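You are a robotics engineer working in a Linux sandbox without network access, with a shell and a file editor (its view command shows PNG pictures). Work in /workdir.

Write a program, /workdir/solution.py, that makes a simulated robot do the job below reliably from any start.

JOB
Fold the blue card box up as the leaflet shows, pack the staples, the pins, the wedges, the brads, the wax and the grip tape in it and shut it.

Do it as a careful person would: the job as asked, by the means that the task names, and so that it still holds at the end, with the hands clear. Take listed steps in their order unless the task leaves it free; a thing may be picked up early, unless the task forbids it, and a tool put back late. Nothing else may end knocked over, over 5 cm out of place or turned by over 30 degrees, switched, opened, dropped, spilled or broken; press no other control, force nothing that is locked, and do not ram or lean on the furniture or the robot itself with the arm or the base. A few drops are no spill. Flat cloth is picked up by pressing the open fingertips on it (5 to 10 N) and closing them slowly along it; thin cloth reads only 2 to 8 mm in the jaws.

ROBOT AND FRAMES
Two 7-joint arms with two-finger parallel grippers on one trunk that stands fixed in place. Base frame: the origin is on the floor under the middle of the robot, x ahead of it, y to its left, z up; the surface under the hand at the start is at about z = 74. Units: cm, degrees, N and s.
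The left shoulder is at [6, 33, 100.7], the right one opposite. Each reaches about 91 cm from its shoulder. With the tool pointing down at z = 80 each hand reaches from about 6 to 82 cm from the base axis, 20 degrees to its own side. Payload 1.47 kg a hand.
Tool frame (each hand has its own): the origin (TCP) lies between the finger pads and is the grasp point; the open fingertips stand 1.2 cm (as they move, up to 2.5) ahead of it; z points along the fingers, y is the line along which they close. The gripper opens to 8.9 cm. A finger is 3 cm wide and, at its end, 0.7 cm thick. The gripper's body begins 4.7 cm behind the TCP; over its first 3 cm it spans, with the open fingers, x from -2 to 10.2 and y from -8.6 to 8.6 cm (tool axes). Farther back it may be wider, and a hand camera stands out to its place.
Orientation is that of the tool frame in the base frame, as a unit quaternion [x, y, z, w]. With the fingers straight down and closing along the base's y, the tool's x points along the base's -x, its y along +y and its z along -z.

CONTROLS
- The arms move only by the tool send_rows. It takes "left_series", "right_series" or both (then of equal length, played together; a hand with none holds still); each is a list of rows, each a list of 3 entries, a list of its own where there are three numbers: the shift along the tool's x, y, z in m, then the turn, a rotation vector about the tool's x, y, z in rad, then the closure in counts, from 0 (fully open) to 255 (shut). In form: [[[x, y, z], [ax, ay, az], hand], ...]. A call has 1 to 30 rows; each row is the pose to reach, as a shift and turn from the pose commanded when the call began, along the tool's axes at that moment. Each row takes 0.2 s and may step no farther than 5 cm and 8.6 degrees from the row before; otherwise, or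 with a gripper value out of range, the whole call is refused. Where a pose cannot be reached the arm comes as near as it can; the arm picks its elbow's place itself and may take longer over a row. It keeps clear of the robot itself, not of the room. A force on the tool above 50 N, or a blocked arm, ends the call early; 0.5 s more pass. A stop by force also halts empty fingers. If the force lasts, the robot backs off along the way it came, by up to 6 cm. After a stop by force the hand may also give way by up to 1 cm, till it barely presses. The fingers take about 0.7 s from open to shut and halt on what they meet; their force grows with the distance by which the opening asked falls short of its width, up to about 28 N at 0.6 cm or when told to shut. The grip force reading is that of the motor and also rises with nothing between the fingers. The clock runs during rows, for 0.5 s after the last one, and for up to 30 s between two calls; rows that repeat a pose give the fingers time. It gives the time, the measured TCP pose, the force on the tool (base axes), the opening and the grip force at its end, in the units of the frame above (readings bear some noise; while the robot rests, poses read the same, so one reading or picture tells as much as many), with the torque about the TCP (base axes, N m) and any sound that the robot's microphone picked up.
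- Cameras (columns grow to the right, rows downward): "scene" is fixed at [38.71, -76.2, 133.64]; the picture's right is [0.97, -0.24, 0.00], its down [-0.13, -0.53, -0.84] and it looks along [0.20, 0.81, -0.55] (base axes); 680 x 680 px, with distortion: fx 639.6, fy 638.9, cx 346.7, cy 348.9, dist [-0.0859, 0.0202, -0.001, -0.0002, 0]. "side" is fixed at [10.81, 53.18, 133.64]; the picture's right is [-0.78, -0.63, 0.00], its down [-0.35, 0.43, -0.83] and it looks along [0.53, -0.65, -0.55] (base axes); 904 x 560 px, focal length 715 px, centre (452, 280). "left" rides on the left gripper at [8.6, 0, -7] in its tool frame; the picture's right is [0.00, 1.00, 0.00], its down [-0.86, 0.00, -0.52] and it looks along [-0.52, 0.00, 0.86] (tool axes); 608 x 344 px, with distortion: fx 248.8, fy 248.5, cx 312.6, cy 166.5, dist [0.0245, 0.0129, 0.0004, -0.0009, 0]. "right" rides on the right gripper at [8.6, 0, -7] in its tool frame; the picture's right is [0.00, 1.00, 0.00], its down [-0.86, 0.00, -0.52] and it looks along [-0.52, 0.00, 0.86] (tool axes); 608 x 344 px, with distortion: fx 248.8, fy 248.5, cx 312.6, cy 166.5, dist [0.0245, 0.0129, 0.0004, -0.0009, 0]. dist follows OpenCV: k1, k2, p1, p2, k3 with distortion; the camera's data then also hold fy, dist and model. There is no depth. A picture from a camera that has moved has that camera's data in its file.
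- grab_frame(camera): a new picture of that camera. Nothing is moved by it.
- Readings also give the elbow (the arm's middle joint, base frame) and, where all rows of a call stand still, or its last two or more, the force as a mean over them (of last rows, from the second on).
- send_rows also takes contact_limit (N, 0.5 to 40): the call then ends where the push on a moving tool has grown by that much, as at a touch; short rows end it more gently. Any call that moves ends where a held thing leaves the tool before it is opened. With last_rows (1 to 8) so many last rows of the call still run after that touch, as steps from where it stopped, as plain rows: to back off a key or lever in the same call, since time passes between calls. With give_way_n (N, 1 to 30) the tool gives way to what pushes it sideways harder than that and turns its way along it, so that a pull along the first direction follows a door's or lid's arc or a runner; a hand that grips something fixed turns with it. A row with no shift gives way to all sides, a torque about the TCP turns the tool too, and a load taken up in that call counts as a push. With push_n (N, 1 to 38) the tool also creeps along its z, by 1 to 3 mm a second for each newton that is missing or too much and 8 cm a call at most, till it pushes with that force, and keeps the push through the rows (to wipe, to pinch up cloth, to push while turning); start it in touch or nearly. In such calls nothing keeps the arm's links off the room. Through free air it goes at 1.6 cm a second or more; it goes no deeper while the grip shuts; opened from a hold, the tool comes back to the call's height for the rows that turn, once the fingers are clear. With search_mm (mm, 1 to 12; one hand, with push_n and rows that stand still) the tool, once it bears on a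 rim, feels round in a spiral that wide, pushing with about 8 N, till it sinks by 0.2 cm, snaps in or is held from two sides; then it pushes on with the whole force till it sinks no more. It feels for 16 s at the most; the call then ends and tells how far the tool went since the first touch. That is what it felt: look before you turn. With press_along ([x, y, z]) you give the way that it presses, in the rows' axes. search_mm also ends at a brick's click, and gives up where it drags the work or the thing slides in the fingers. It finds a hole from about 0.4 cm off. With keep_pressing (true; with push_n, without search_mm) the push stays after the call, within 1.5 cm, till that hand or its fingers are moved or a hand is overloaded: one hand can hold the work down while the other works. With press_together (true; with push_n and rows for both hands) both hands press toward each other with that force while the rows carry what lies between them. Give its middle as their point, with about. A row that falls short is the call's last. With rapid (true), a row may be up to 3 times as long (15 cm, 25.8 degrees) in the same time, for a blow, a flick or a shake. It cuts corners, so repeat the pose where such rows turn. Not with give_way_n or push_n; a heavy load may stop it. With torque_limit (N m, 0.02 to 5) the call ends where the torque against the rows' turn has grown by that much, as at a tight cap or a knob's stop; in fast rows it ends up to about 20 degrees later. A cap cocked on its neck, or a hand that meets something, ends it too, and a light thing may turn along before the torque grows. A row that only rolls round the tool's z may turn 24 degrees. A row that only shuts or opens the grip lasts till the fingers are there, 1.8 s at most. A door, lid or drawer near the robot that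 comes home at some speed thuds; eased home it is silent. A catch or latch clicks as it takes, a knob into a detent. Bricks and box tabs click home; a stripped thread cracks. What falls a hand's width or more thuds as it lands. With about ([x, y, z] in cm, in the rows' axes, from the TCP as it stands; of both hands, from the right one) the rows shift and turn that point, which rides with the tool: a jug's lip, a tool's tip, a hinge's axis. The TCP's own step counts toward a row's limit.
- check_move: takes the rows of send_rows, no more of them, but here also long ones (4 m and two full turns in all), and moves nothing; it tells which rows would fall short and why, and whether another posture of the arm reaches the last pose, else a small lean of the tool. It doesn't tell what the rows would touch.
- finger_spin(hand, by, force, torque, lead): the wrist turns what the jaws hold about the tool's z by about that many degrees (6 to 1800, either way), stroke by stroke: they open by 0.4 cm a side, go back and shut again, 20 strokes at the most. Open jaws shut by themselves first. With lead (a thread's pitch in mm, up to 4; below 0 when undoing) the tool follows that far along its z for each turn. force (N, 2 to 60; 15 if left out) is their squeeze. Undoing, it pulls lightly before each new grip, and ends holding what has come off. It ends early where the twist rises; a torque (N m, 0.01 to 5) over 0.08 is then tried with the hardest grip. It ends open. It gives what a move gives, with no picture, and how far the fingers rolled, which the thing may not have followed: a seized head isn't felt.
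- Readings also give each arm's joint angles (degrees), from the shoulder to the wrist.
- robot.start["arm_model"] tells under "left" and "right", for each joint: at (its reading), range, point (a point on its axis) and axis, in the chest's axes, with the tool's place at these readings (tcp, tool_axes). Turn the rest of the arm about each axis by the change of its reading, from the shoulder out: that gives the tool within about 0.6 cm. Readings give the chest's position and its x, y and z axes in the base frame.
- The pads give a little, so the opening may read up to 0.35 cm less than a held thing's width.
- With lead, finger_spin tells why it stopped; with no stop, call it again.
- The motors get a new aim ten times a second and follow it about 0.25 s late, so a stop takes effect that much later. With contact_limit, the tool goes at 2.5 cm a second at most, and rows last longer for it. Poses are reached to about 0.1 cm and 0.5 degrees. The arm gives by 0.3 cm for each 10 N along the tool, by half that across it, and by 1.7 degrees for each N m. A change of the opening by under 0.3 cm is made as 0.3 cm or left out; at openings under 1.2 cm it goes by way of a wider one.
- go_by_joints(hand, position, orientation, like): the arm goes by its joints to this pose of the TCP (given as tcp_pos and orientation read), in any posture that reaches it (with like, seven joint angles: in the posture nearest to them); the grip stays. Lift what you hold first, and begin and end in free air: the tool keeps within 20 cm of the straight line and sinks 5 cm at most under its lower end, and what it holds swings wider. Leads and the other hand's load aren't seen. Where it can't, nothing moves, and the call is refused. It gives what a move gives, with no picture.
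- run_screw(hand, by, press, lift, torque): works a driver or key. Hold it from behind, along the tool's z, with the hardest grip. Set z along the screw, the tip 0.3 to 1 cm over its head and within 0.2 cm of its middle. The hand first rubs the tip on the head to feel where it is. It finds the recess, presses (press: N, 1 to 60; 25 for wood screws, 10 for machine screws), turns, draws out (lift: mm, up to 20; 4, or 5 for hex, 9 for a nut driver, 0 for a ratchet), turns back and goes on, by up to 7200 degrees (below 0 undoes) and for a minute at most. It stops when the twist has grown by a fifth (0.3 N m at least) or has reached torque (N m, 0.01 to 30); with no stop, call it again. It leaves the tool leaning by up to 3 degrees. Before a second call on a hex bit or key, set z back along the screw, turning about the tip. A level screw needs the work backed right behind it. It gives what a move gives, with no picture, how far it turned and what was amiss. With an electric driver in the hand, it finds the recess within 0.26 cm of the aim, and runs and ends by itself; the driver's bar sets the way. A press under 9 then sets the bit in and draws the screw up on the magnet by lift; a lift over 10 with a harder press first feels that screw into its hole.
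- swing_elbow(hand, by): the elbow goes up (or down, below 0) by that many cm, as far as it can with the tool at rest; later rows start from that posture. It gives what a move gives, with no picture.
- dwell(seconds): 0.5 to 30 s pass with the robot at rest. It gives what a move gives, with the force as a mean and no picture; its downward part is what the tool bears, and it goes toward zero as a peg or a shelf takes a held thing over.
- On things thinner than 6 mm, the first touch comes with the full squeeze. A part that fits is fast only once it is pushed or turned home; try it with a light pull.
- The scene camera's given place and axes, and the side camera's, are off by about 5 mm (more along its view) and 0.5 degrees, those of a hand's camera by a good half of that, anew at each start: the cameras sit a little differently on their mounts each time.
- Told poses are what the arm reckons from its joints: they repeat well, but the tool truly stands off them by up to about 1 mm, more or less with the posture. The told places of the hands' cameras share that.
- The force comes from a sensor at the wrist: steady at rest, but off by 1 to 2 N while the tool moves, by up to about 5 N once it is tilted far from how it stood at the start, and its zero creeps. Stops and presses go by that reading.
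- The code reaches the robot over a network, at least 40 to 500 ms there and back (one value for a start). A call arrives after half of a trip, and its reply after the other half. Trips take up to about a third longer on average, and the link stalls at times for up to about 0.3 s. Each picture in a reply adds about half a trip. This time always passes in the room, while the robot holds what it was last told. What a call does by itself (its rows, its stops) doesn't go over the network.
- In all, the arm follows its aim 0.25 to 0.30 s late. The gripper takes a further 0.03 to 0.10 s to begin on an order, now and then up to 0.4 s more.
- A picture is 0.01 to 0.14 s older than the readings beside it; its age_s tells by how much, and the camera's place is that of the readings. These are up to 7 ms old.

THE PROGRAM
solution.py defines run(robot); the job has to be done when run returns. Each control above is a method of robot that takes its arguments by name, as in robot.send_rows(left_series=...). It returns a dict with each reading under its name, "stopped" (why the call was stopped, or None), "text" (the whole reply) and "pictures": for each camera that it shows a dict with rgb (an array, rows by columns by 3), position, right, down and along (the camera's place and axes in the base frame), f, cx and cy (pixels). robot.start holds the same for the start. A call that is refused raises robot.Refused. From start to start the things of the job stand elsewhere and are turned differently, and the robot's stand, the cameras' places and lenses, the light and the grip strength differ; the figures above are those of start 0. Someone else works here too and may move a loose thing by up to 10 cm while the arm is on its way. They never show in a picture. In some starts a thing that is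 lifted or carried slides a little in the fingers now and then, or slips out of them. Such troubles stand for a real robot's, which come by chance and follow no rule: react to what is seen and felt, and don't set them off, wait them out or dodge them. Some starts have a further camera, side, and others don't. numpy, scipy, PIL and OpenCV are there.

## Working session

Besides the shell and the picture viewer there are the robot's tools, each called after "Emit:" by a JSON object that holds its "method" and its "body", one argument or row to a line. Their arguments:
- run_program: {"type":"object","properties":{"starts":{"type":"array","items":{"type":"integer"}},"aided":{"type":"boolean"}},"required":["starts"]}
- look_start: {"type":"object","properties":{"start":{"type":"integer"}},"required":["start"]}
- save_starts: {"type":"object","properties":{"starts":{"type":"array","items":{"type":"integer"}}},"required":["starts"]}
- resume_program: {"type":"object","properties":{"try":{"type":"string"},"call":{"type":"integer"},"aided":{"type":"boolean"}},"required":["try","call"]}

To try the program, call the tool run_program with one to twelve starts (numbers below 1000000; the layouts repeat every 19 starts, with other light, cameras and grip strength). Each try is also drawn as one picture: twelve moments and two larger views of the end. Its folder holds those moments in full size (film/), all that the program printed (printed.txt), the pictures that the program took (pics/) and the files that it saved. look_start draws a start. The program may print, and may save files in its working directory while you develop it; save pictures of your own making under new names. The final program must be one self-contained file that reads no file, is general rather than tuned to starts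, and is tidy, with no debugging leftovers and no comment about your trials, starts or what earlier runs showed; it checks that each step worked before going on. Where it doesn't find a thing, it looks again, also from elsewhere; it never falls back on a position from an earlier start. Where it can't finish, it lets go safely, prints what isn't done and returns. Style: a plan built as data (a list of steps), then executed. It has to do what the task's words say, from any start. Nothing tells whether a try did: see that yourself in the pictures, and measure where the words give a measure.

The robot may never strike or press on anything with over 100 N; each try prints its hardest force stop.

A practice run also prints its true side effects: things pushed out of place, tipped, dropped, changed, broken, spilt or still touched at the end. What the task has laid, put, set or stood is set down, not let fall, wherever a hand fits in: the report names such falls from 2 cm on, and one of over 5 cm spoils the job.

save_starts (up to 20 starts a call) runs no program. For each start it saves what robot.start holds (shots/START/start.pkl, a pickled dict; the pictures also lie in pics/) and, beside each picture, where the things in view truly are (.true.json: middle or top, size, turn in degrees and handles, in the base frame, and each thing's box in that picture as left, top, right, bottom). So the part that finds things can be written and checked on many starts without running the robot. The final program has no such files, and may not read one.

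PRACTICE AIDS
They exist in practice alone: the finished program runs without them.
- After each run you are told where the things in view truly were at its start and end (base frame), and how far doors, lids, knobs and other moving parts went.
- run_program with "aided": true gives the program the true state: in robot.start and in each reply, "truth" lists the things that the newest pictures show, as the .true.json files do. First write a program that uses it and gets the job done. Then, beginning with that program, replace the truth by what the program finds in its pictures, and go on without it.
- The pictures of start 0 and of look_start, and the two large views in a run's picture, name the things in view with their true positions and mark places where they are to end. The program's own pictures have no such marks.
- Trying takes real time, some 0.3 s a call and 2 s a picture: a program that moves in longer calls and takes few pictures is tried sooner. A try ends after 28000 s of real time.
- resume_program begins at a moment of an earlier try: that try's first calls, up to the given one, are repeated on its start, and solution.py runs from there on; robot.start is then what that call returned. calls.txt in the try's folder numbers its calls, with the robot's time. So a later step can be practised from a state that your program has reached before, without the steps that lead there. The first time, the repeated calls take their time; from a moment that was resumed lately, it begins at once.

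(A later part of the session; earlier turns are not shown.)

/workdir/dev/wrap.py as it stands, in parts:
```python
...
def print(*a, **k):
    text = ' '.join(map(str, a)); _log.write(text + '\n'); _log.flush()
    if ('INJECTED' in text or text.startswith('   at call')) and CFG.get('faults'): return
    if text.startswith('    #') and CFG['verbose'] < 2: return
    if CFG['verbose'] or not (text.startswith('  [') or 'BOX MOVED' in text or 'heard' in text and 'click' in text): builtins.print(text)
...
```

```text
truly, at the start (base frame, cm): blue card box middle [47.9, -5.6, 74.1], turned -104.0 degrees; staples middle [39.2, 12.6, 74.9], turned -55.0 degrees; blue card box inside top [48.1, -5.7, 74.3], turned -104.0 degrees; pins middle [36.5, -35.6, 74.9], turned -124.0 degrees; wedges middle [63.3, 16.3, 74.9], turned 113.0 degrees; brads middle [43.9, -25.5, 74.9], turned -46.0 degrees; wax middle [30.3, 5.6, 74.9], turned -165.0 degrees; grip tape middle [32.0, 18.4, 74.9], turned -22.0 degrees; blue card box right side middle [45.3, -16.4, 74.1], turned to 0.0 degrees (shut 90.0, open 0.0); blue card box right back ear middle [54.3, -18.6, 74.1], turned to 0.0 degrees (shut 90.0, open 0.0); blue card box right front ear middle [36.1, -14.1, 74.1], turned to -0.0 degrees (shut 90.0, open 0.0); blue card box left front ear middle [41.3, 7.3, 74.1], turned to -0.0 degrees (shut 90.0, open 0.0); leather grip middle [42.5, -43.0, 74.9], turned -90.0 degrees; blue card box right lid wing middle [63.5, -19.7, 74.1], turned to 0.0 degrees (shut 90.0, open 0.0); blue card box back wall middle [57.0, -7.8, 74.1], turned to -0.0 degrees (shut 90.0, open 0.0); blue card box front wall middle [38.8, -3.4, 74.1], turned to -0.0 degrees (shut 90.0, open 0.0)
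truly, at the end (base frame, cm): blue card box middle [47.8, -6.0, 74.1], turned -104.0 degrees; staples middle [52.2, -1.5, 75.2], turned -14.0 degrees; blue card box inside top [48.0, -6.0, 74.3], turned -104.0 degrees; pins middle [49.3, -11.8, 75.2], turned 166.0 degrees; wedges middle [47.0, -0.3, 75.2], turned 166.0 degrees; brads middle [44.2, -10.5, 75.2], turned -13.0 degrees; wax middle [51.0, -6.7, 75.2], turned -135.0 degrees; grip tape middle [45.3, -5.3, 75.2], turned 38.0 degrees; blue card box right lid wing middle [46.2, -14.0, 77.1], turned to 91.0 degrees (shut 90.0, open 0.0); blue card box left lid wing middle [50.1, 2.0, 77.1], turned to 87.8 degrees (shut 90.0, open 0.0); blue card box right side middle [45.7, -14.4, 76.6], turned to 89.2 degrees (shut 90.0, open 0.0); blue card box left side middle [49.8, 2.5, 76.6], turned to 89.2 degrees (shut 90.0, open 0.0); blue card box left back ear middle [55.6, -1.7, 76.6], turned to 89.4 degrees (shut 90.0, open 0.0); blue card box right back ear middle [52.8, -13.3, 76.6], turned to 89.4 degrees (shut 90.0, open 0.0); blue card box lid middle [48.4, -6.1, 78.9], turned to 92.2 degrees (shut 90.0, open 0.0); blue card box right front ear middle [40.0, -10.0, 76.6], turned to 89.6 degrees (shut 90.0, open 0.0)
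truly, parts that move: blue card box right side turns from 90 (shut) to 0 (open) degrees: 0 at the start, 0 to 138 on the way, 89.2 at the end; blue card box right back ear turns from 90 (shut) to 0 (open) degrees: 0 at the start, -7.3 to 158.5 on the way, 89.4 at the end; blue card box right front ear turns from 90 (shut) to 0 (open) degrees: -0 at the start, -7.3 to 152.9 on the way, 89.6 at the end; blue card box left front ear turns from 90 (shut) to 0 (open) degrees: -0 at the start, -9.1 to 154.4 on the way, 90.1 at the end; blue card box right lid wing turns from 90 (shut) to 0 (open) degrees: 0 at the start, 0 to 162 on the way, 91 at the end; blue card box back wall turns from 90 (shut) to 0 (open) degrees: -0 at the start, -0.1 to 90.5 on the way, 89.6 at the end; blue card box front wall turns from 90 (shut) to 0 (open) degrees: -0 at the start, -0.2 to 92.2 on the way, 89.5 at the end; blue card box left side turns from 90 (shut) to 0 (open) degrees: 0 at the start, 0 to 138.9 on the way, 89.2 at the end
The box is folded, packed and shut.

start 112: the program ran to its end; ended at 1087 s after 572 calls; force stops 0; side effects: none; picture: runs/083_start112/film.png
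truly, at the start (base frame, cm): blue card box middle [43.6, 0.2, 74.1], turned -88.0 degrees; staples middle [39.2, 21.8, 74.9], turned -104.0 degrees; blue card box inside top [43.8, 0.2, 74.3], turned -88.0 degrees; pins middle [71.4, -16.6, 74.9], turned -67.0 degrees; wedges middle [31.6, 24.2, 74.9], turned -45.0 degrees; brads middle [56.2, -18.8, 74.9], turned 31.0 degrees; wax middle [47.7, -22.3, 74.9], turned -1.0 degrees; grip tape middle [46.8, 25.9, 74.9], turned -151.0 degrees; sliding weight middle [57.5, -67.5, 76.9], turned -90.0 degrees; blue card box left back ear middle [52.5, 11.5, 74.1], turned to 0.0 degrees (shut 90.0, open 0.0); blue card box left side middle [43.3, 11.3, 74.1], turned to 0.0 degrees (shut 90.0, open 0.0); puller claw middle [50.0, -48.1, 76.5], turned -90.0 degrees; puller shaft middle [33.6, -51.0, 76.0], turned -180.0 degrees; blue card box left lid wing middle [61.7, 10.8, 74.1], turned to 0.0 degrees (shut 90.0, open 0.0); blue card box left front ear middle [33.8, 10.9, 74.1], turned to -0.0 degrees (shut 90.0, open 0.0); handle rod middle [61.0, -91.0, 76.2], turned 0.0 degrees
truly, at the end (base frame, cm): blue card box middle [43.4, 0.4, 74.1], turned -89.0 degrees; staples middle [46.5, 6.0, 75.2], turned 1.0 degrees; blue card box inside top [43.6, 0.4, 74.3], turned -89.0 degrees; pins middle [45.7, -4.8, 75.2], turned 179.0 degrees; wedges middle [41.0, 5.7, 75.2], turned 1.0 degrees; brads middle [40.5, -4.8, 75.2], turned 0.0 degrees; wax middle [47.1, 0.6, 75.2], turned -16.0 degrees; grip tape middle [40.9, 0.5, 75.2], turned -135.0 degrees; blue card box right lid wing middle [43.9, -7.8, 77.1], turned to 87.7 degrees (shut 90.0, open 0.0); blue card box left lid wing middle [43.7, 8.7, 77.1], turned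 to 87.8 degrees (shut 90.0, open 0.0); blue card box right side middle [43.6, -8.3, 76.6], turned to 89.2 degrees (shut 90.0, open 0.0); blue card box left side middle [43.3, 9.1, 76.6], turned to 89.2 degrees (shut 90.0, open 0.0); blue card box right back ear middle [50.1, -5.5, 76.6], turned to 89.5 degrees (shut 90.0, open 0.0); blue card box left back ear middle [49.9, 6.5, 76.6], turned to 89.5 degrees (shut 90.0, open 0.0); blue card box lid middle [44.0, 0.4, 78.9], turned to 91.9 degrees (shut 90.0, open 0.0); blue card box right front ear middle [36.9, -5.4, 76.6], turned to 89.6 degrees (shut 90.0, open 0.0)
truly, parts that move: blue card box left back ear turns from 90 (shut) to 0 (open) degrees: 0 at the start, -8.9 to 159.3 on the way, 89.5 at the end; blue card box left side turns from 90 (shut) to 0 (open) degrees: 0 at the start, 0 to 138.8 on the way, 89.2 at the end; blue card box left lid wing turns from 90 (shut) to 0 (open) degrees: 0 at the start, 0 to 159.8 on the way, 87.8 at the end; blue card box left front ear turns from 90 (shut) to 0 (open) degrees: -0 at the start, -8.9 to 153.5 on the way, 90.1 at the end; blue card box right side turns from 90 (shut) to 0 (open) degrees: 0 at the start, 0 to 136.7 on the way, 89.2 at the end; blue card box right front ear turns from 90 (shut) to 0 (open) degrees: -0 at the start, -4.5 to 152.9 on the way, 89.6 at the end; blue card box right back ear turns from 90 (shut) to 0 (open) degrees: 0 at the start, -4.5 to 159.1 on the way, 89.5 at the end; blue card box back wall turns from 90 (shut) to 0 (open) degrees: -0 at the start, -0.1 to 90.5 on the way, 89.7 at the end
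The box is folded, packed and shut.

start 113: the program ran to its end; ended at 1288 s after 592 calls; force stops 0; side effects: none; picture: runs/083_start113/film.png
truly, at the start (base frame, cm): blue card box middle [35.9, 5.8, 74.1], turned -81.0 degrees; staples middle [65.2, 27.6, 74.9], turned -96.0 degrees; blue card box inside top [36.1, 5.9, 74.3], turned -81.0 degrees; pins middle [24.7, -12.1, 74.9], turned 166.0 degrees; wedges middle [45.4, 32.0, 74.9], turned 92.0 degrees; brads middle [38.1, -12.4, 74.9], turned 160.0 degrees; wax middle [51.5, -9.4, 74.9], turned -179.0 degrees; grip tape middle [25.8, 34.4, 74.9], turned 151.0 degrees; blue card box right back ear middle [46.8, -3.5, 74.1], turned to 0.0 degrees (shut 90.0, open 0.0); blue card box right lid wing middle [55.7, -1.0, 74.1], turned to 0.0 degrees (shut 90.0, open 0.0); blue card box right side middle [37.7, -5.1, 74.1], turned to 0.0 degrees (shut 90.0, open 0.0); cap nut middle [54.0, -27.5, 75.0], turned -90.0 degrees; stop collar middle [45.5, -28.0, 74.6], turned -90.0 degrees; leather grip middle [37.5, -28.0, 74.9], turned -90.0 degrees; blue card box back wall middle [45.1, 7.4, 74.1], turned to -0.0 degrees (shut 90.0, open 0.0); blue card box right front ear middle [28.3, -6.6, 74.1], turned to -0.0 degrees (shut 90.0, open 0.0)
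truly, at the end (base frame, cm): blue card box middle [36.9, 6.6, 74.1], turned -80.0 degrees; staples middle [39.3, 12.5, 75.2], turned -170.0 degrees; blue card box inside top [37.0, 6.6, 74.3], turned -80.0 degrees; pins middle [40.6, 1.8, 75.2], turned -170.0 degrees; wedges middle [33.8, 11.6, 75.2], turned -171.0 degrees; brads middle [35.2, 1.0, 75.2], turned -170.0 degrees; wax middle [40.0, 7.2, 75.2], turned 135.0 degrees; grip tape middle [34.5, 6.3, 75.2], turned 91.0 degrees; blue card box right lid wing middle [38.6, -1.5, 77.1], turned to 88.4 degrees (shut 90.0, open 0.0); blue card box left lid wing middle [35.8, 14.8, 77.1], turned to 88.7 degrees (shut 90.0, open 0.0); blue card box right side middle [38.4, -2.0, 76.6], turned to 89.2 degrees (shut 90.0, open 0.0); blue card box left side middle [35.4, 15.1, 76.6], turned to 89.2 degrees (shut 90.0, open 0.0); blue card box right back ear middle [44.4, 1.8, 76.6], turned to 89.5 degrees (shut 90.0, open 0.0); blue card box left back ear middle [42.3, 13.6, 76.6], turned to 89.5 degrees (shut 90.0, open 0.0); blue card box lid middle [37.5, 6.7, 78.9], turned to 92.2 degrees (shut 90.0, open 0.0); blue card box right front ear middle [31.4, -0.2, 76.6], turned to 89.6 degrees (shut 90.0, open 0.0)
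truly, parts that move: blue card box right back ear turns from 90 (shut) to 0 (open) degrees: 0 at the start, -6.6 to 158 on the way, 89.5 at the end; blue card box right lid wing turns from 90 (shut) to 0 (open) degrees: 0 at the start, 0 to 159.2 on the way, 88.4 at the end; blue card box right side turns from 90 (shut) to 0 (open) degrees: 0 at the start, 0 to 137.7 on the way, 89.2 at the end; blue card box back wall turns from 90 (shut) to 0 (open) degrees: -0 at the start, -0.1 to 90.5 on the way, 89.6 at the end; blue card box right front ear turns from 90 (shut) to 0 (open) degrees: -0 at the start, -6.6 to 154.4 on the way, 89.6 at the end; blue card box left back ear turns from 90 (shut) to 0 (open) degrees: 0 at the start, -12.2 to 157.4 on the way, 89.5 at the end; blue card box left side turns from 90 (shut) to 0 (open) degrees: 0 at the start, 0 to 140.4 on the way, 89.2 at the end; blue card box left lid wing turns from 90 (shut) to 0 (open) degrees: 0 at the start, 0 to 160.3 on the way, 88.7 at the end
Trouble in "pack the brads": the fingers do not get round the brads
The box is folded, packed and shut.

start 114: the program ran to its end; ended at 1289 s after 573 calls; force stops 0; side effects: none; picture: runs/083_start114/film.png
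truly, at the start (base frame, cm): blue card box middle [51.8, -9.8, 74.1], turned -82.0 degrees; staples middle [46.5, 16.9, 74.9], turned 155.0 degrees; blue card box inside top [52.0, -9.8, 74.3], turned -82.0 degrees; pins middle [55.9, -28.4, 74.9], turned 24.0 degrees; wedges middle [54.8, 11.3, 74.9], turned -66.0 degrees; brads middle [67.8, -27.7, 74.9], turned -109.0 degrees; wax middle [36.3, 7.8, 74.9], turned -33.0 degrees; grip tape middle [68.8, 13.6, 74.9], turned -176.0 degrees; blue card box right front ear middle [44.0, -22.1, 74.1], turned to -0.0 degrees (shut 90.0, open 0.0); blue card box wall top middle [39.9, -11.5, 74.1], turned to -0.0 degrees (shut 90.0, open 0.0); blue card box inner wall middle [37.2, -11.9, 74.1], turned to 0.0 degrees (shut 90.0, open 0.0); blue card box front wall middle [42.6, -11.2, 74.1], turned to -0.0 degrees (shut 90.0, open 0.0); blue card box right side middle [53.4, -20.7, 74.1], turned to 0.0 degrees (shut 90.0, open 0.0); blue card box left front ear middle [40.8, -0.2, 74.1], turned to -0.0 degrees (shut 90.0, open 0.0); blue card box left side middle [50.2, 1.2, 74.1], turned to 0.0 degrees (shut 90.0, open 0.0); leather grip middle [47.5, -43.0, 74.9], turned -90.0 degrees
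truly, at the end (base frame, cm): blue card box middle [52.9, -10.6, 74.1], turned -83.0 degrees; staples middle [55.2, -4.9, 75.2], turned -173.0 degrees; blue card box inside top [53.0, -10.6, 74.3], turned -83.0 degrees; pins middle [56.4, -15.7, 75.2], turned 7.0 degrees; wedges middle [49.9, -5.6, 75.2], turned 7.0 degrees; brads middle [51.2, -16.2, 75.2], turned 8.0 degrees; wax middle [56.0, -10.3, 75.2], turned 12.0 degrees; grip tape middle [50.2, -11.0, 75.2], turned -63.0 degrees; blue card box right lid wing middle [54.4, -18.7, 77.1], turned to 89.3 degrees (shut 90.0, open 0.0); blue card box left lid wing middle [52.2, -2.6, 77.1], turned to 92.8 degrees (shut 90.0, open 0.0); blue card box right side middle [54.0, -19.3, 76.6], turned to 89.3 degrees (shut 90.0, open 0.0); blue card box left side middle [51.7, -2.0, 76.6], turned to 89.3 degrees (shut 90.0, open 0.0); blue card box right back ear middle [60.2, -15.7, 76.6], turned to 89.4 degrees (shut 90.0, open 0.0); blue card box left back ear middle [58.6, -3.9, 76.6], turned to 89.4 degrees (shut 90.0, open 0.0); blue card box lid middle [53.6, -10.6, 78.9], turned to 92.9 degrees (shut 90.0, open 0.0); blue card box right front ear middle [47.1, -17.2, 76.6], turned to 89.6 degrees (shut 90.0, open 0.0)
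truly, parts that move: blue card box right front ear turns from 90 (shut) to 0 (open) degrees: -0 at the start, -9.7 to 153.1 on the way, 89.6 at the end; blue card box wall top turns from 90 (shut) to 0 (open) degrees: -0 at the start, -0 to 84.4 on the way, 84.4 at the end; blue card box inner wall turns from 90 (shut) to 0 (open) degrees: 0 at the start, 0 to 122.9 on the way, 96 at the end; blue card box front wall turns from 90 (shut) to 0 (open) degrees: -0 at the start, -0.2 to 92.2 on the way, 89.5 at the end; blue card box right side turns from 90 (shut) to 0 (open) degrees: 0 at the start, 0 to 139.2 on the way, 89.3 at the end; blue card box left front ear turns from 90 (shut) to 0 (open) degrees: -0 at the start, -7.6 to 154.3 on the way, 90.1 at the end; blue card box left side turns from 90 (shut) to 0 (open) degrees: 0 at the start, 0 to 138.2 on the way, 89.3 at the end; blue card box right back ear turns from 90 (shut) to 0 (open) degrees: 0 at the start, -9.6 to 159 on the way, 89.4 at the end
The box is folded, packed and shut.

start 115: the program ran to its end; ended at 1089 s after 566 calls; force stops 0; side effects: none; picture: runs/083_start115/film.png
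truly, at the start (base frame, cm): blue card box middle [48.7, 5.0, 74.1], turned -89.0 degrees; staples middle [45.4, 25.3, 74.9], turned -122.0 degrees; blue card box inside top [48.8, 5.0, 74.3], turned -89.0 degrees; pins middle [68.5, -21.7, 74.9], turned 140.0 degrees; wedges middle [74.2, 19.6, 74.9], turned 95.0 degrees; brads middle [50.9, -25.0, 74.9], turned 127.0 degrees; wax middle [43.9, -14.9, 74.9], turned 178.0 degrees; grip tape middle [60.3, 26.3, 74.9], turned -119.0 degrees; blue card box left side middle [48.5, 16.1, 74.1], turned to 0.0 degrees (shut 90.0, open 0.0); blue card box left front ear middle [39.0, 15.9, 74.1], turned to -0.0 degrees (shut 90.0, open 0.0); blue card box left back ear middle [57.7, 16.2, 74.1], turned to 0.0 degrees (shut 90.0, open 0.0); blue card box front wall middle [39.3, 4.8, 74.1], turned to -0.0 degrees (shut 90.0, open 0.0); blue card box wall top middle [36.6, 4.8, 74.1], turned to -0.0 degrees (shut 90.0, open 0.0); blue card box inner wall middle [33.9, 4.7, 74.1], turned to 0.0 degrees (shut 90.0, open 0.0); blue card box back wall middle [58.0, 5.2, 74.1], turned to -0.0 degrees (shut 90.0, open 0.0); leather grip middle [47.5, -33.0, 74.9], turned -90.0 degrees
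truly, at the end (base frame, cm): blue card box middle [50.0, 6.0, 74.1], turned -89.0 degrees; staples middle [53.1, 11.6, 75.2], turned -180.0 degrees; blue card box inside top [50.2, 6.0, 74.3], turned -89.0 degrees; pins middle [53.1, 0.9, 75.2], turned 1.0 degrees; wedges middle [47.5, 11.5, 75.2], turned 1.0 degrees; brads middle [47.7, 0.9, 75.2], turned -180.0 degrees; wax middle [53.3, 6.2, 75.2], turned 147.0 degrees; grip tape middle [47.8, 6.2, 75.2], turned -60.0 degrees; blue card box right lid wing middle [50.6, -2.2, 77.0], turned to 88.2 degrees (shut 90.0, open 0.0); blue card box left lid wing middle [50.4, 14.3, 77.0], turned to 88.0 degrees (shut 90.0, open 0.0); blue card box right side middle [50.1, -2.7, 76.6], turned to 89.4 degrees (shut 90.0, open 0.0); blue card box left side middle [49.9, 14.7, 76.6], turned to 89.3 degrees (shut 90.0, open 0.0); blue card box right back ear middle [56.7, 0.1, 76.6], turned to 89.4 degrees (shut 90.0, open 0.0); blue card box left back ear middle [56.6, 12.1, 76.6], turned to 89.4 degrees (shut 90.0, open 0.0); blue card box lid middle [50.8, 6.0, 78.8], turned to 93.5 degrees (shut 90.0, open 0.0); blue card box right front ear middle [43.5, 0.2, 76.6], turned to 89.6 degrees (shut 90.0, open 0.0)
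truly, parts that move: blue card box left side turns from 90 (shut) to 0 (open) degrees: 0 at the start, 0 to 138.9 on the way, 89.3 at the end; blue card box left front ear turns from 90 (shut) to 0 (open) degrees: -0 at the start, -9.2 to 154 on the way, 90.1 at the end; blue card box left back ear turns from 90 (shut) to 0 (open) degrees: 0 at the start, -9.2 to 158.3 on the way, 89.4 at the end; blue card box front wall turns from 90 (shut) to 0 (open) degrees: -0 at the start, -0 to 91.9 on the way, 89.5 at the end; blue card box wall top turns from 90 (shut) to 0 (open) degrees: -0 at the start, -0 to 84.8 on the way, 84.8 at the end; blue card box inner wall turns from 90 (shut) to 0 (open) degrees: 0 at the start, 0 to 124.8 on the way, 95.6 at the end; blue card box back wall turns from 90 (shut) to 0 (open) degrees: -0 at the start, -0.2 to 90.5 on the way, 89.9 at the end; blue card box right front ear turns from 90 (shut) to 0 (open) degrees: -0 at the start, -7 to 153.3 on the way, 89.6 at the end
The box is folded, packed and shut.

start 116: the program ran to its end; ended at 1206 s after 591 calls; force stops 0; side effects: none; picture: runs/083_start116/film.png
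truly, at the start (base frame, cm): blue card box middle [50.2, -0.8, 74.1], turned -93.0 degrees; staples middle [44.8, 24.6, 74.9], turned 92.0 degrees; blue card box inside top [50.4, -0.8, 74.3], turned -93.0 degrees; pins middle [38.3, -17.4, 74.9], turned -57.0 degrees; wedges middle [44.6, 17.6, 74.9], turned 45.0 degrees; brads middle [40.4, -29.4, 74.9], turned 175.0 degrees; wax middle [73.2, -19.2, 74.9], turned -85.0 degrees; grip tape middle [62.3, 20.5, 74.9], turned -63.0 degrees; blue card box right front ear middle [40.1, -11.3, 74.1], turned to -0.0 degrees (shut 90.0, open 0.0); blue card box left front ear middle [41.3, 10.7, 74.1], turned to -0.0 degrees (shut 90.0, open 0.0); leather grip middle [47.5, -33.0, 74.9], turned -90.0 degrees; blue card box right side middle [49.6, -11.9, 74.1], turned to 0.0 degrees (shut 90.0, open 0.0); blue card box left side middle [50.8, 10.2, 74.1], turned to 0.0 degrees (shut 90.0, open 0.0); stop collar middle [55.5, -33.0, 74.6], turned -90.0 degrees; blue card box right back ear middle [58.8, -12.4, 74.1], turned to 0.0 degrees (shut 90.0, open 0.0); brass ferrule middle [48.5, -39.5, 74.4], turned -90.0 degrees
truly, at the end (base frame, cm): blue card box middle [51.4, -1.3, 74.1], turned -92.0 degrees; staples middle [54.8, 3.9, 75.2], turned 178.0 degrees; blue card box inside top [51.6, -1.4, 74.3], turned -92.0 degrees; pins middle [54.3, -6.9, 75.2], turned -2.0 degrees; wedges middle [49.4, 4.1, 75.2], turned -3.0 degrees; brads middle [49.1, -6.8, 75.2], turned 178.0 degrees; wax middle [54.7, -1.5, 75.2], turned 125.0 degrees; grip tape middle [48.8, -1.4, 75.2], turned -3.0 degrees; blue card box right lid wing middle [51.5, -9.5, 77.1], turned to 90.4 degrees (shut 90.0, open 0.0); blue card box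 left lid wing middle [52.2, 6.9, 77.1], turned to 88.1 degrees (shut 90.0, open 0.0); blue card box right side middle [51.0, -10.0, 76.6], turned to 89.3 degrees (shut 90.0, open 0.0); blue card box left side middle [51.8, 7.3, 76.6], turned to 89.3 degrees (shut 90.0, open 0.0); blue card box right back ear middle [57.8, -7.6, 76.6], turned to 89.4 degrees (shut 90.0, open 0.0); blue card box left back ear middle [58.3, 4.3, 76.6], turned to 89.4 degrees (shut 90.0, open 0.0); blue card box lid middle [52.1, -1.4, 78.9], turned to 93.1 degrees (shut 90.0, open 0.0); blue card box right front ear middle [44.6, -6.8, 76.6], turned to 89.6 degrees (shut 90.0, open 0.0)
truly, parts that move: blue card box right front ear turns from 90 (shut) to 0 (open) degrees: -0 at the start, -14.3 to 152.3 on the way, 89.6 at the end; blue card box left front ear turns from 90 (shut) to 0 (open) degrees: -0 at the start, -5.8 to 152.2 on the way, 90.1 at the end; blue card box right side turns from 90 (shut) to 0 (open) degrees: 0 at the start, 0 to 141.4 on the way, 89.3 at the end; blue card box left side turns from 90 (shut) to 0 (open) degrees: 0 at the start, 0 to 137.3 on the way, 89.3 at the end; blue card box right back ear turns from 90 (shut) to 0 (open) degrees: 0 at the start, -14.2 to 159.5 on the way, 89.4 at the end; blue card box front wall turns from 90 (shut) to 0 (open) degrees: -0 at the start, -0.2 to 91.5 on the way, 89.5 at the end; blue card box wall top turns from 90 (shut) to 0 (open) degrees: -0 at the start, -0 to 89.4 on the way, 86.2 at the end; blue card box left back ear turns from 90 (shut) to 0 (open) degrees: 0 at the start, -5.8 to 157.1 on the way, 89.4 at the end
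The box is folded, packed and shut.
```

```bash
cd /workdir; cp solution.py /tmp/safe_083.py; rm -rf /tmp/src083; cp -r src /tmp/src083; cat runs/073_start73/printed.txt | cut -c1-200; ls runs/083_start109 runs/083_start109/film | tr '\n' ' '; tail -62 runs/083_start109/calls.txt | awk '{printf "%s:%s:%s ", $1,$2,substr($4,1,2)}'; python3 - <<'EOF'
import cv2,glob,numpy as np
im=cv2.imread('/workdir/runs/083_start109/film.png'); print(im.shape)
EOF
```

```text
Trouble in "shut the lid": stopped in row 4 (right hand): the force on the tool passed its limit at 50 N (the readings are from after the stop); the commanded pose is now the measured one
The box is folded, packed and shut.
runs/083_start109: calls.txt film film.png pics printed.txt solution.py  runs/083_start109/film: 00_0s.png 01_100s.png 02_224s.png 03_452s.png 04_564s.png 05_701s.png 06_799s.png 07_906s.png 08_988s.png 09_1060s.png 10_1145s.png 11_1191s.png 557:1059.1:gr 558:1059.3:gr 559:1059.5:gr 560:1063.3:go 561:1068.2:go 562:1070.3:se 563:1070.5:gr 564:1070.7:gr 565:1070.9:gr 566:1073.4:se 567:1075.0:se 568:1080.5:se 569:1084.4:se 570:1088.5:se 571:1090.9:se 572:1095.4:se 573:1097.3:se 574:1099.8:se 575:1102.8:se 576:1105.1:se 577:1111.8:se 578:1114.5:se 579:1118.4:se 580:1119.9:se 581:1130.5:dw 582:1132.0:se 583:1136.7:se 584:1136.8:gr 585:1137.0:gr 586:1137.2:gr 587:1140.0:go 588:1144.3:se 589:1144.4:gr 590:1144.6:gr 591:1144.9:gr 592:1147.0:se 593:1149.0:se 594:1150.7:se 595:1151.8:se 596:1154.5:se 597:1159.2:se 598:1159.3:gr 599:1159.5:gr 600:1159.7:gr 601:1162.6:go 602:1166.8:se 603:1167.0:gr 604:1167.2:gr 605:1167.4:gr 606:1169.5:se 607:1171.6:se 608:1173.5:se 609:1175.0:se 610:1178.2:se 611:1180.3:se 612:1182.2:se 613:1183.7:se 614:1185.4:se 615:1190.4:se 616:1190.6:gr 617:1190.8:gr 618:1191.0:gr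 (1000, 1280, 3)
```

View /workdir/runs/083_start109/film.png

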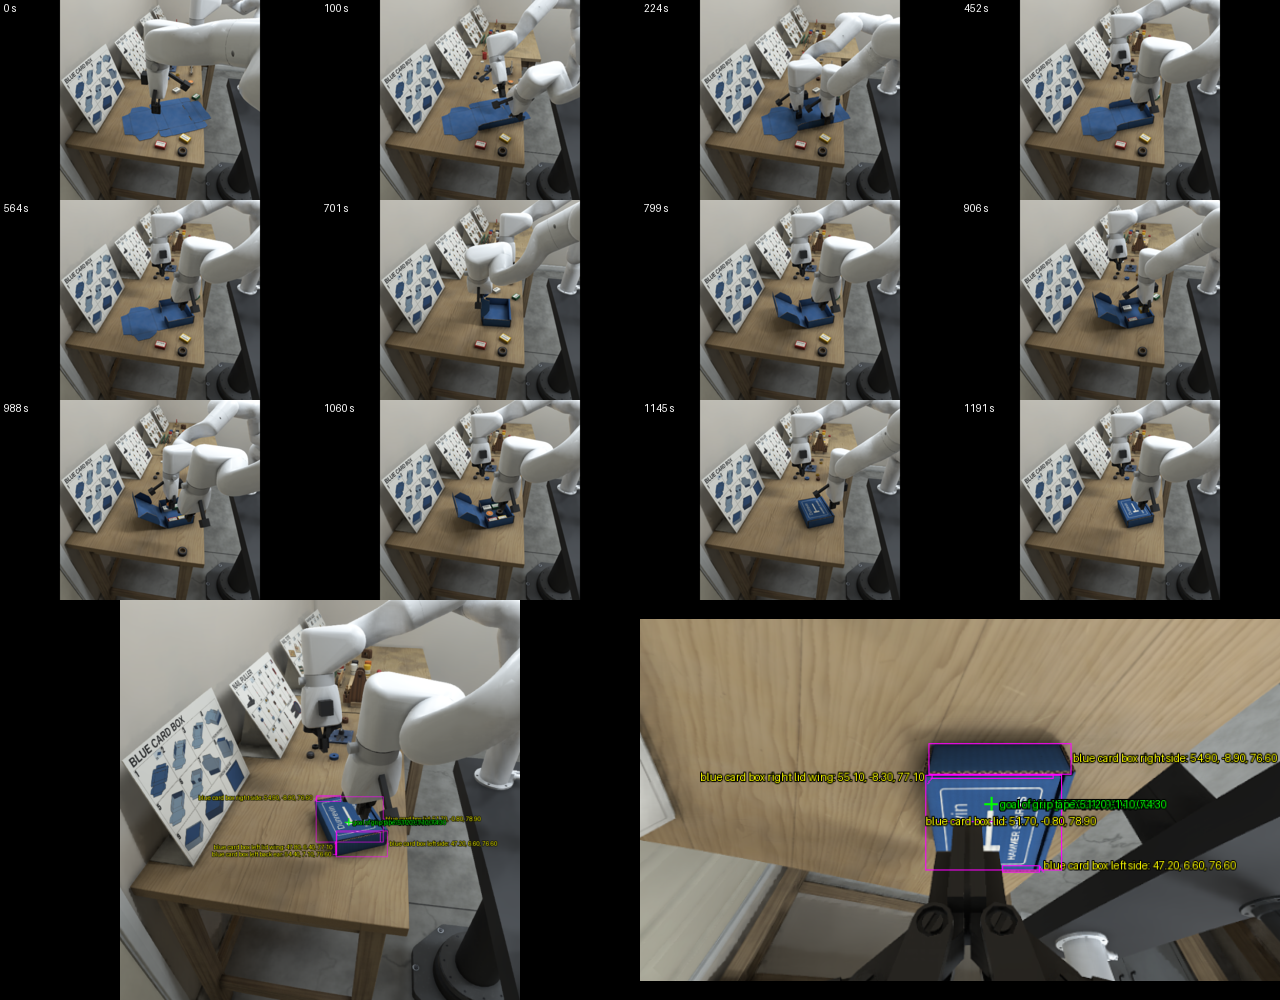

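```bash
cd /workdir && cmp solution.py /tmp/safe_083.py && echo "identical to tested build" && wc -l solution.py && python3 -m py_compile solution.py && echo compiles && grep -nE "open\(|pickle|truth|imwrite|\.save\(|np\.load|verbose|resume|start ?[0-9]|TODO|debug" solution.py; echo "--- imports"; grep -nE "^(import|from) " solution.py; echo "--- runs"; ls runs | grep -E "^08[0-3]"
```

```text
identical to tested build
1511 solution.py
compiles
--- imports
7:import math
8:import re
9:from collections import namedtuple
11:import cv2
12:import numpy as np
13:from scipy.ndimage import map_coordinates
14:from scipy.spatial.transform import Rotation
--- runs
080_start100
080_start101
080_start102
080_start103
080_start110
080_start93
080_start94
080_start95
080_start96
080_start97
080_start98
080_start99
081_start94
082_start101
083_start104
083_start105
083_start106
083_start107
083_start108
083_start109
083_start111
083_start112
083_start113
083_start114
083_start115
083_start116
```

```bash
cd /workdir && for d in runs/083_start*; do echo "== $d"; cat $d/printed.txt | head -20; done
```

```text
== runs/083_start104
The box is folded, packed and shut.
== runs/083_start105
Trouble in "pack the brads": it has slipped out of the fingers
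The box is folded, packed and shut.
== runs/083_start106
Trouble in "pack the staples": it has slipped out of the fingers
Trouble in "pack the staples": it has slipped out of the fingers
The box is folded, packed and shut.
== runs/083_start107
Trouble in "pack the pins": it has slipped out of the fingers
The box is folded, packed and shut.
== runs/083_start108
The box is folded, packed and shut.
== runs/083_start109
Trouble in "press the tabs home": stopped in row 3 (left hand): the force on the tool passed its limit at 50 N (the readings are from after the stop); the commanded pose is now the measured one
The box is folded, packed and shut.
== runs/083_start111
The box is folded, packed and shut.
== runs/083_start112
The box is folded, packed and shut.
== runs/083_start113
Trouble in "pack the brads": the fingers do not get round the brads
The box is folded, packed and shut.
== runs/083_start114
The box is folded, packed and shut.
== runs/083_start115
The box is folded, packed and shut.
== runs/083_start116
The box is folded, packed and shut.
```

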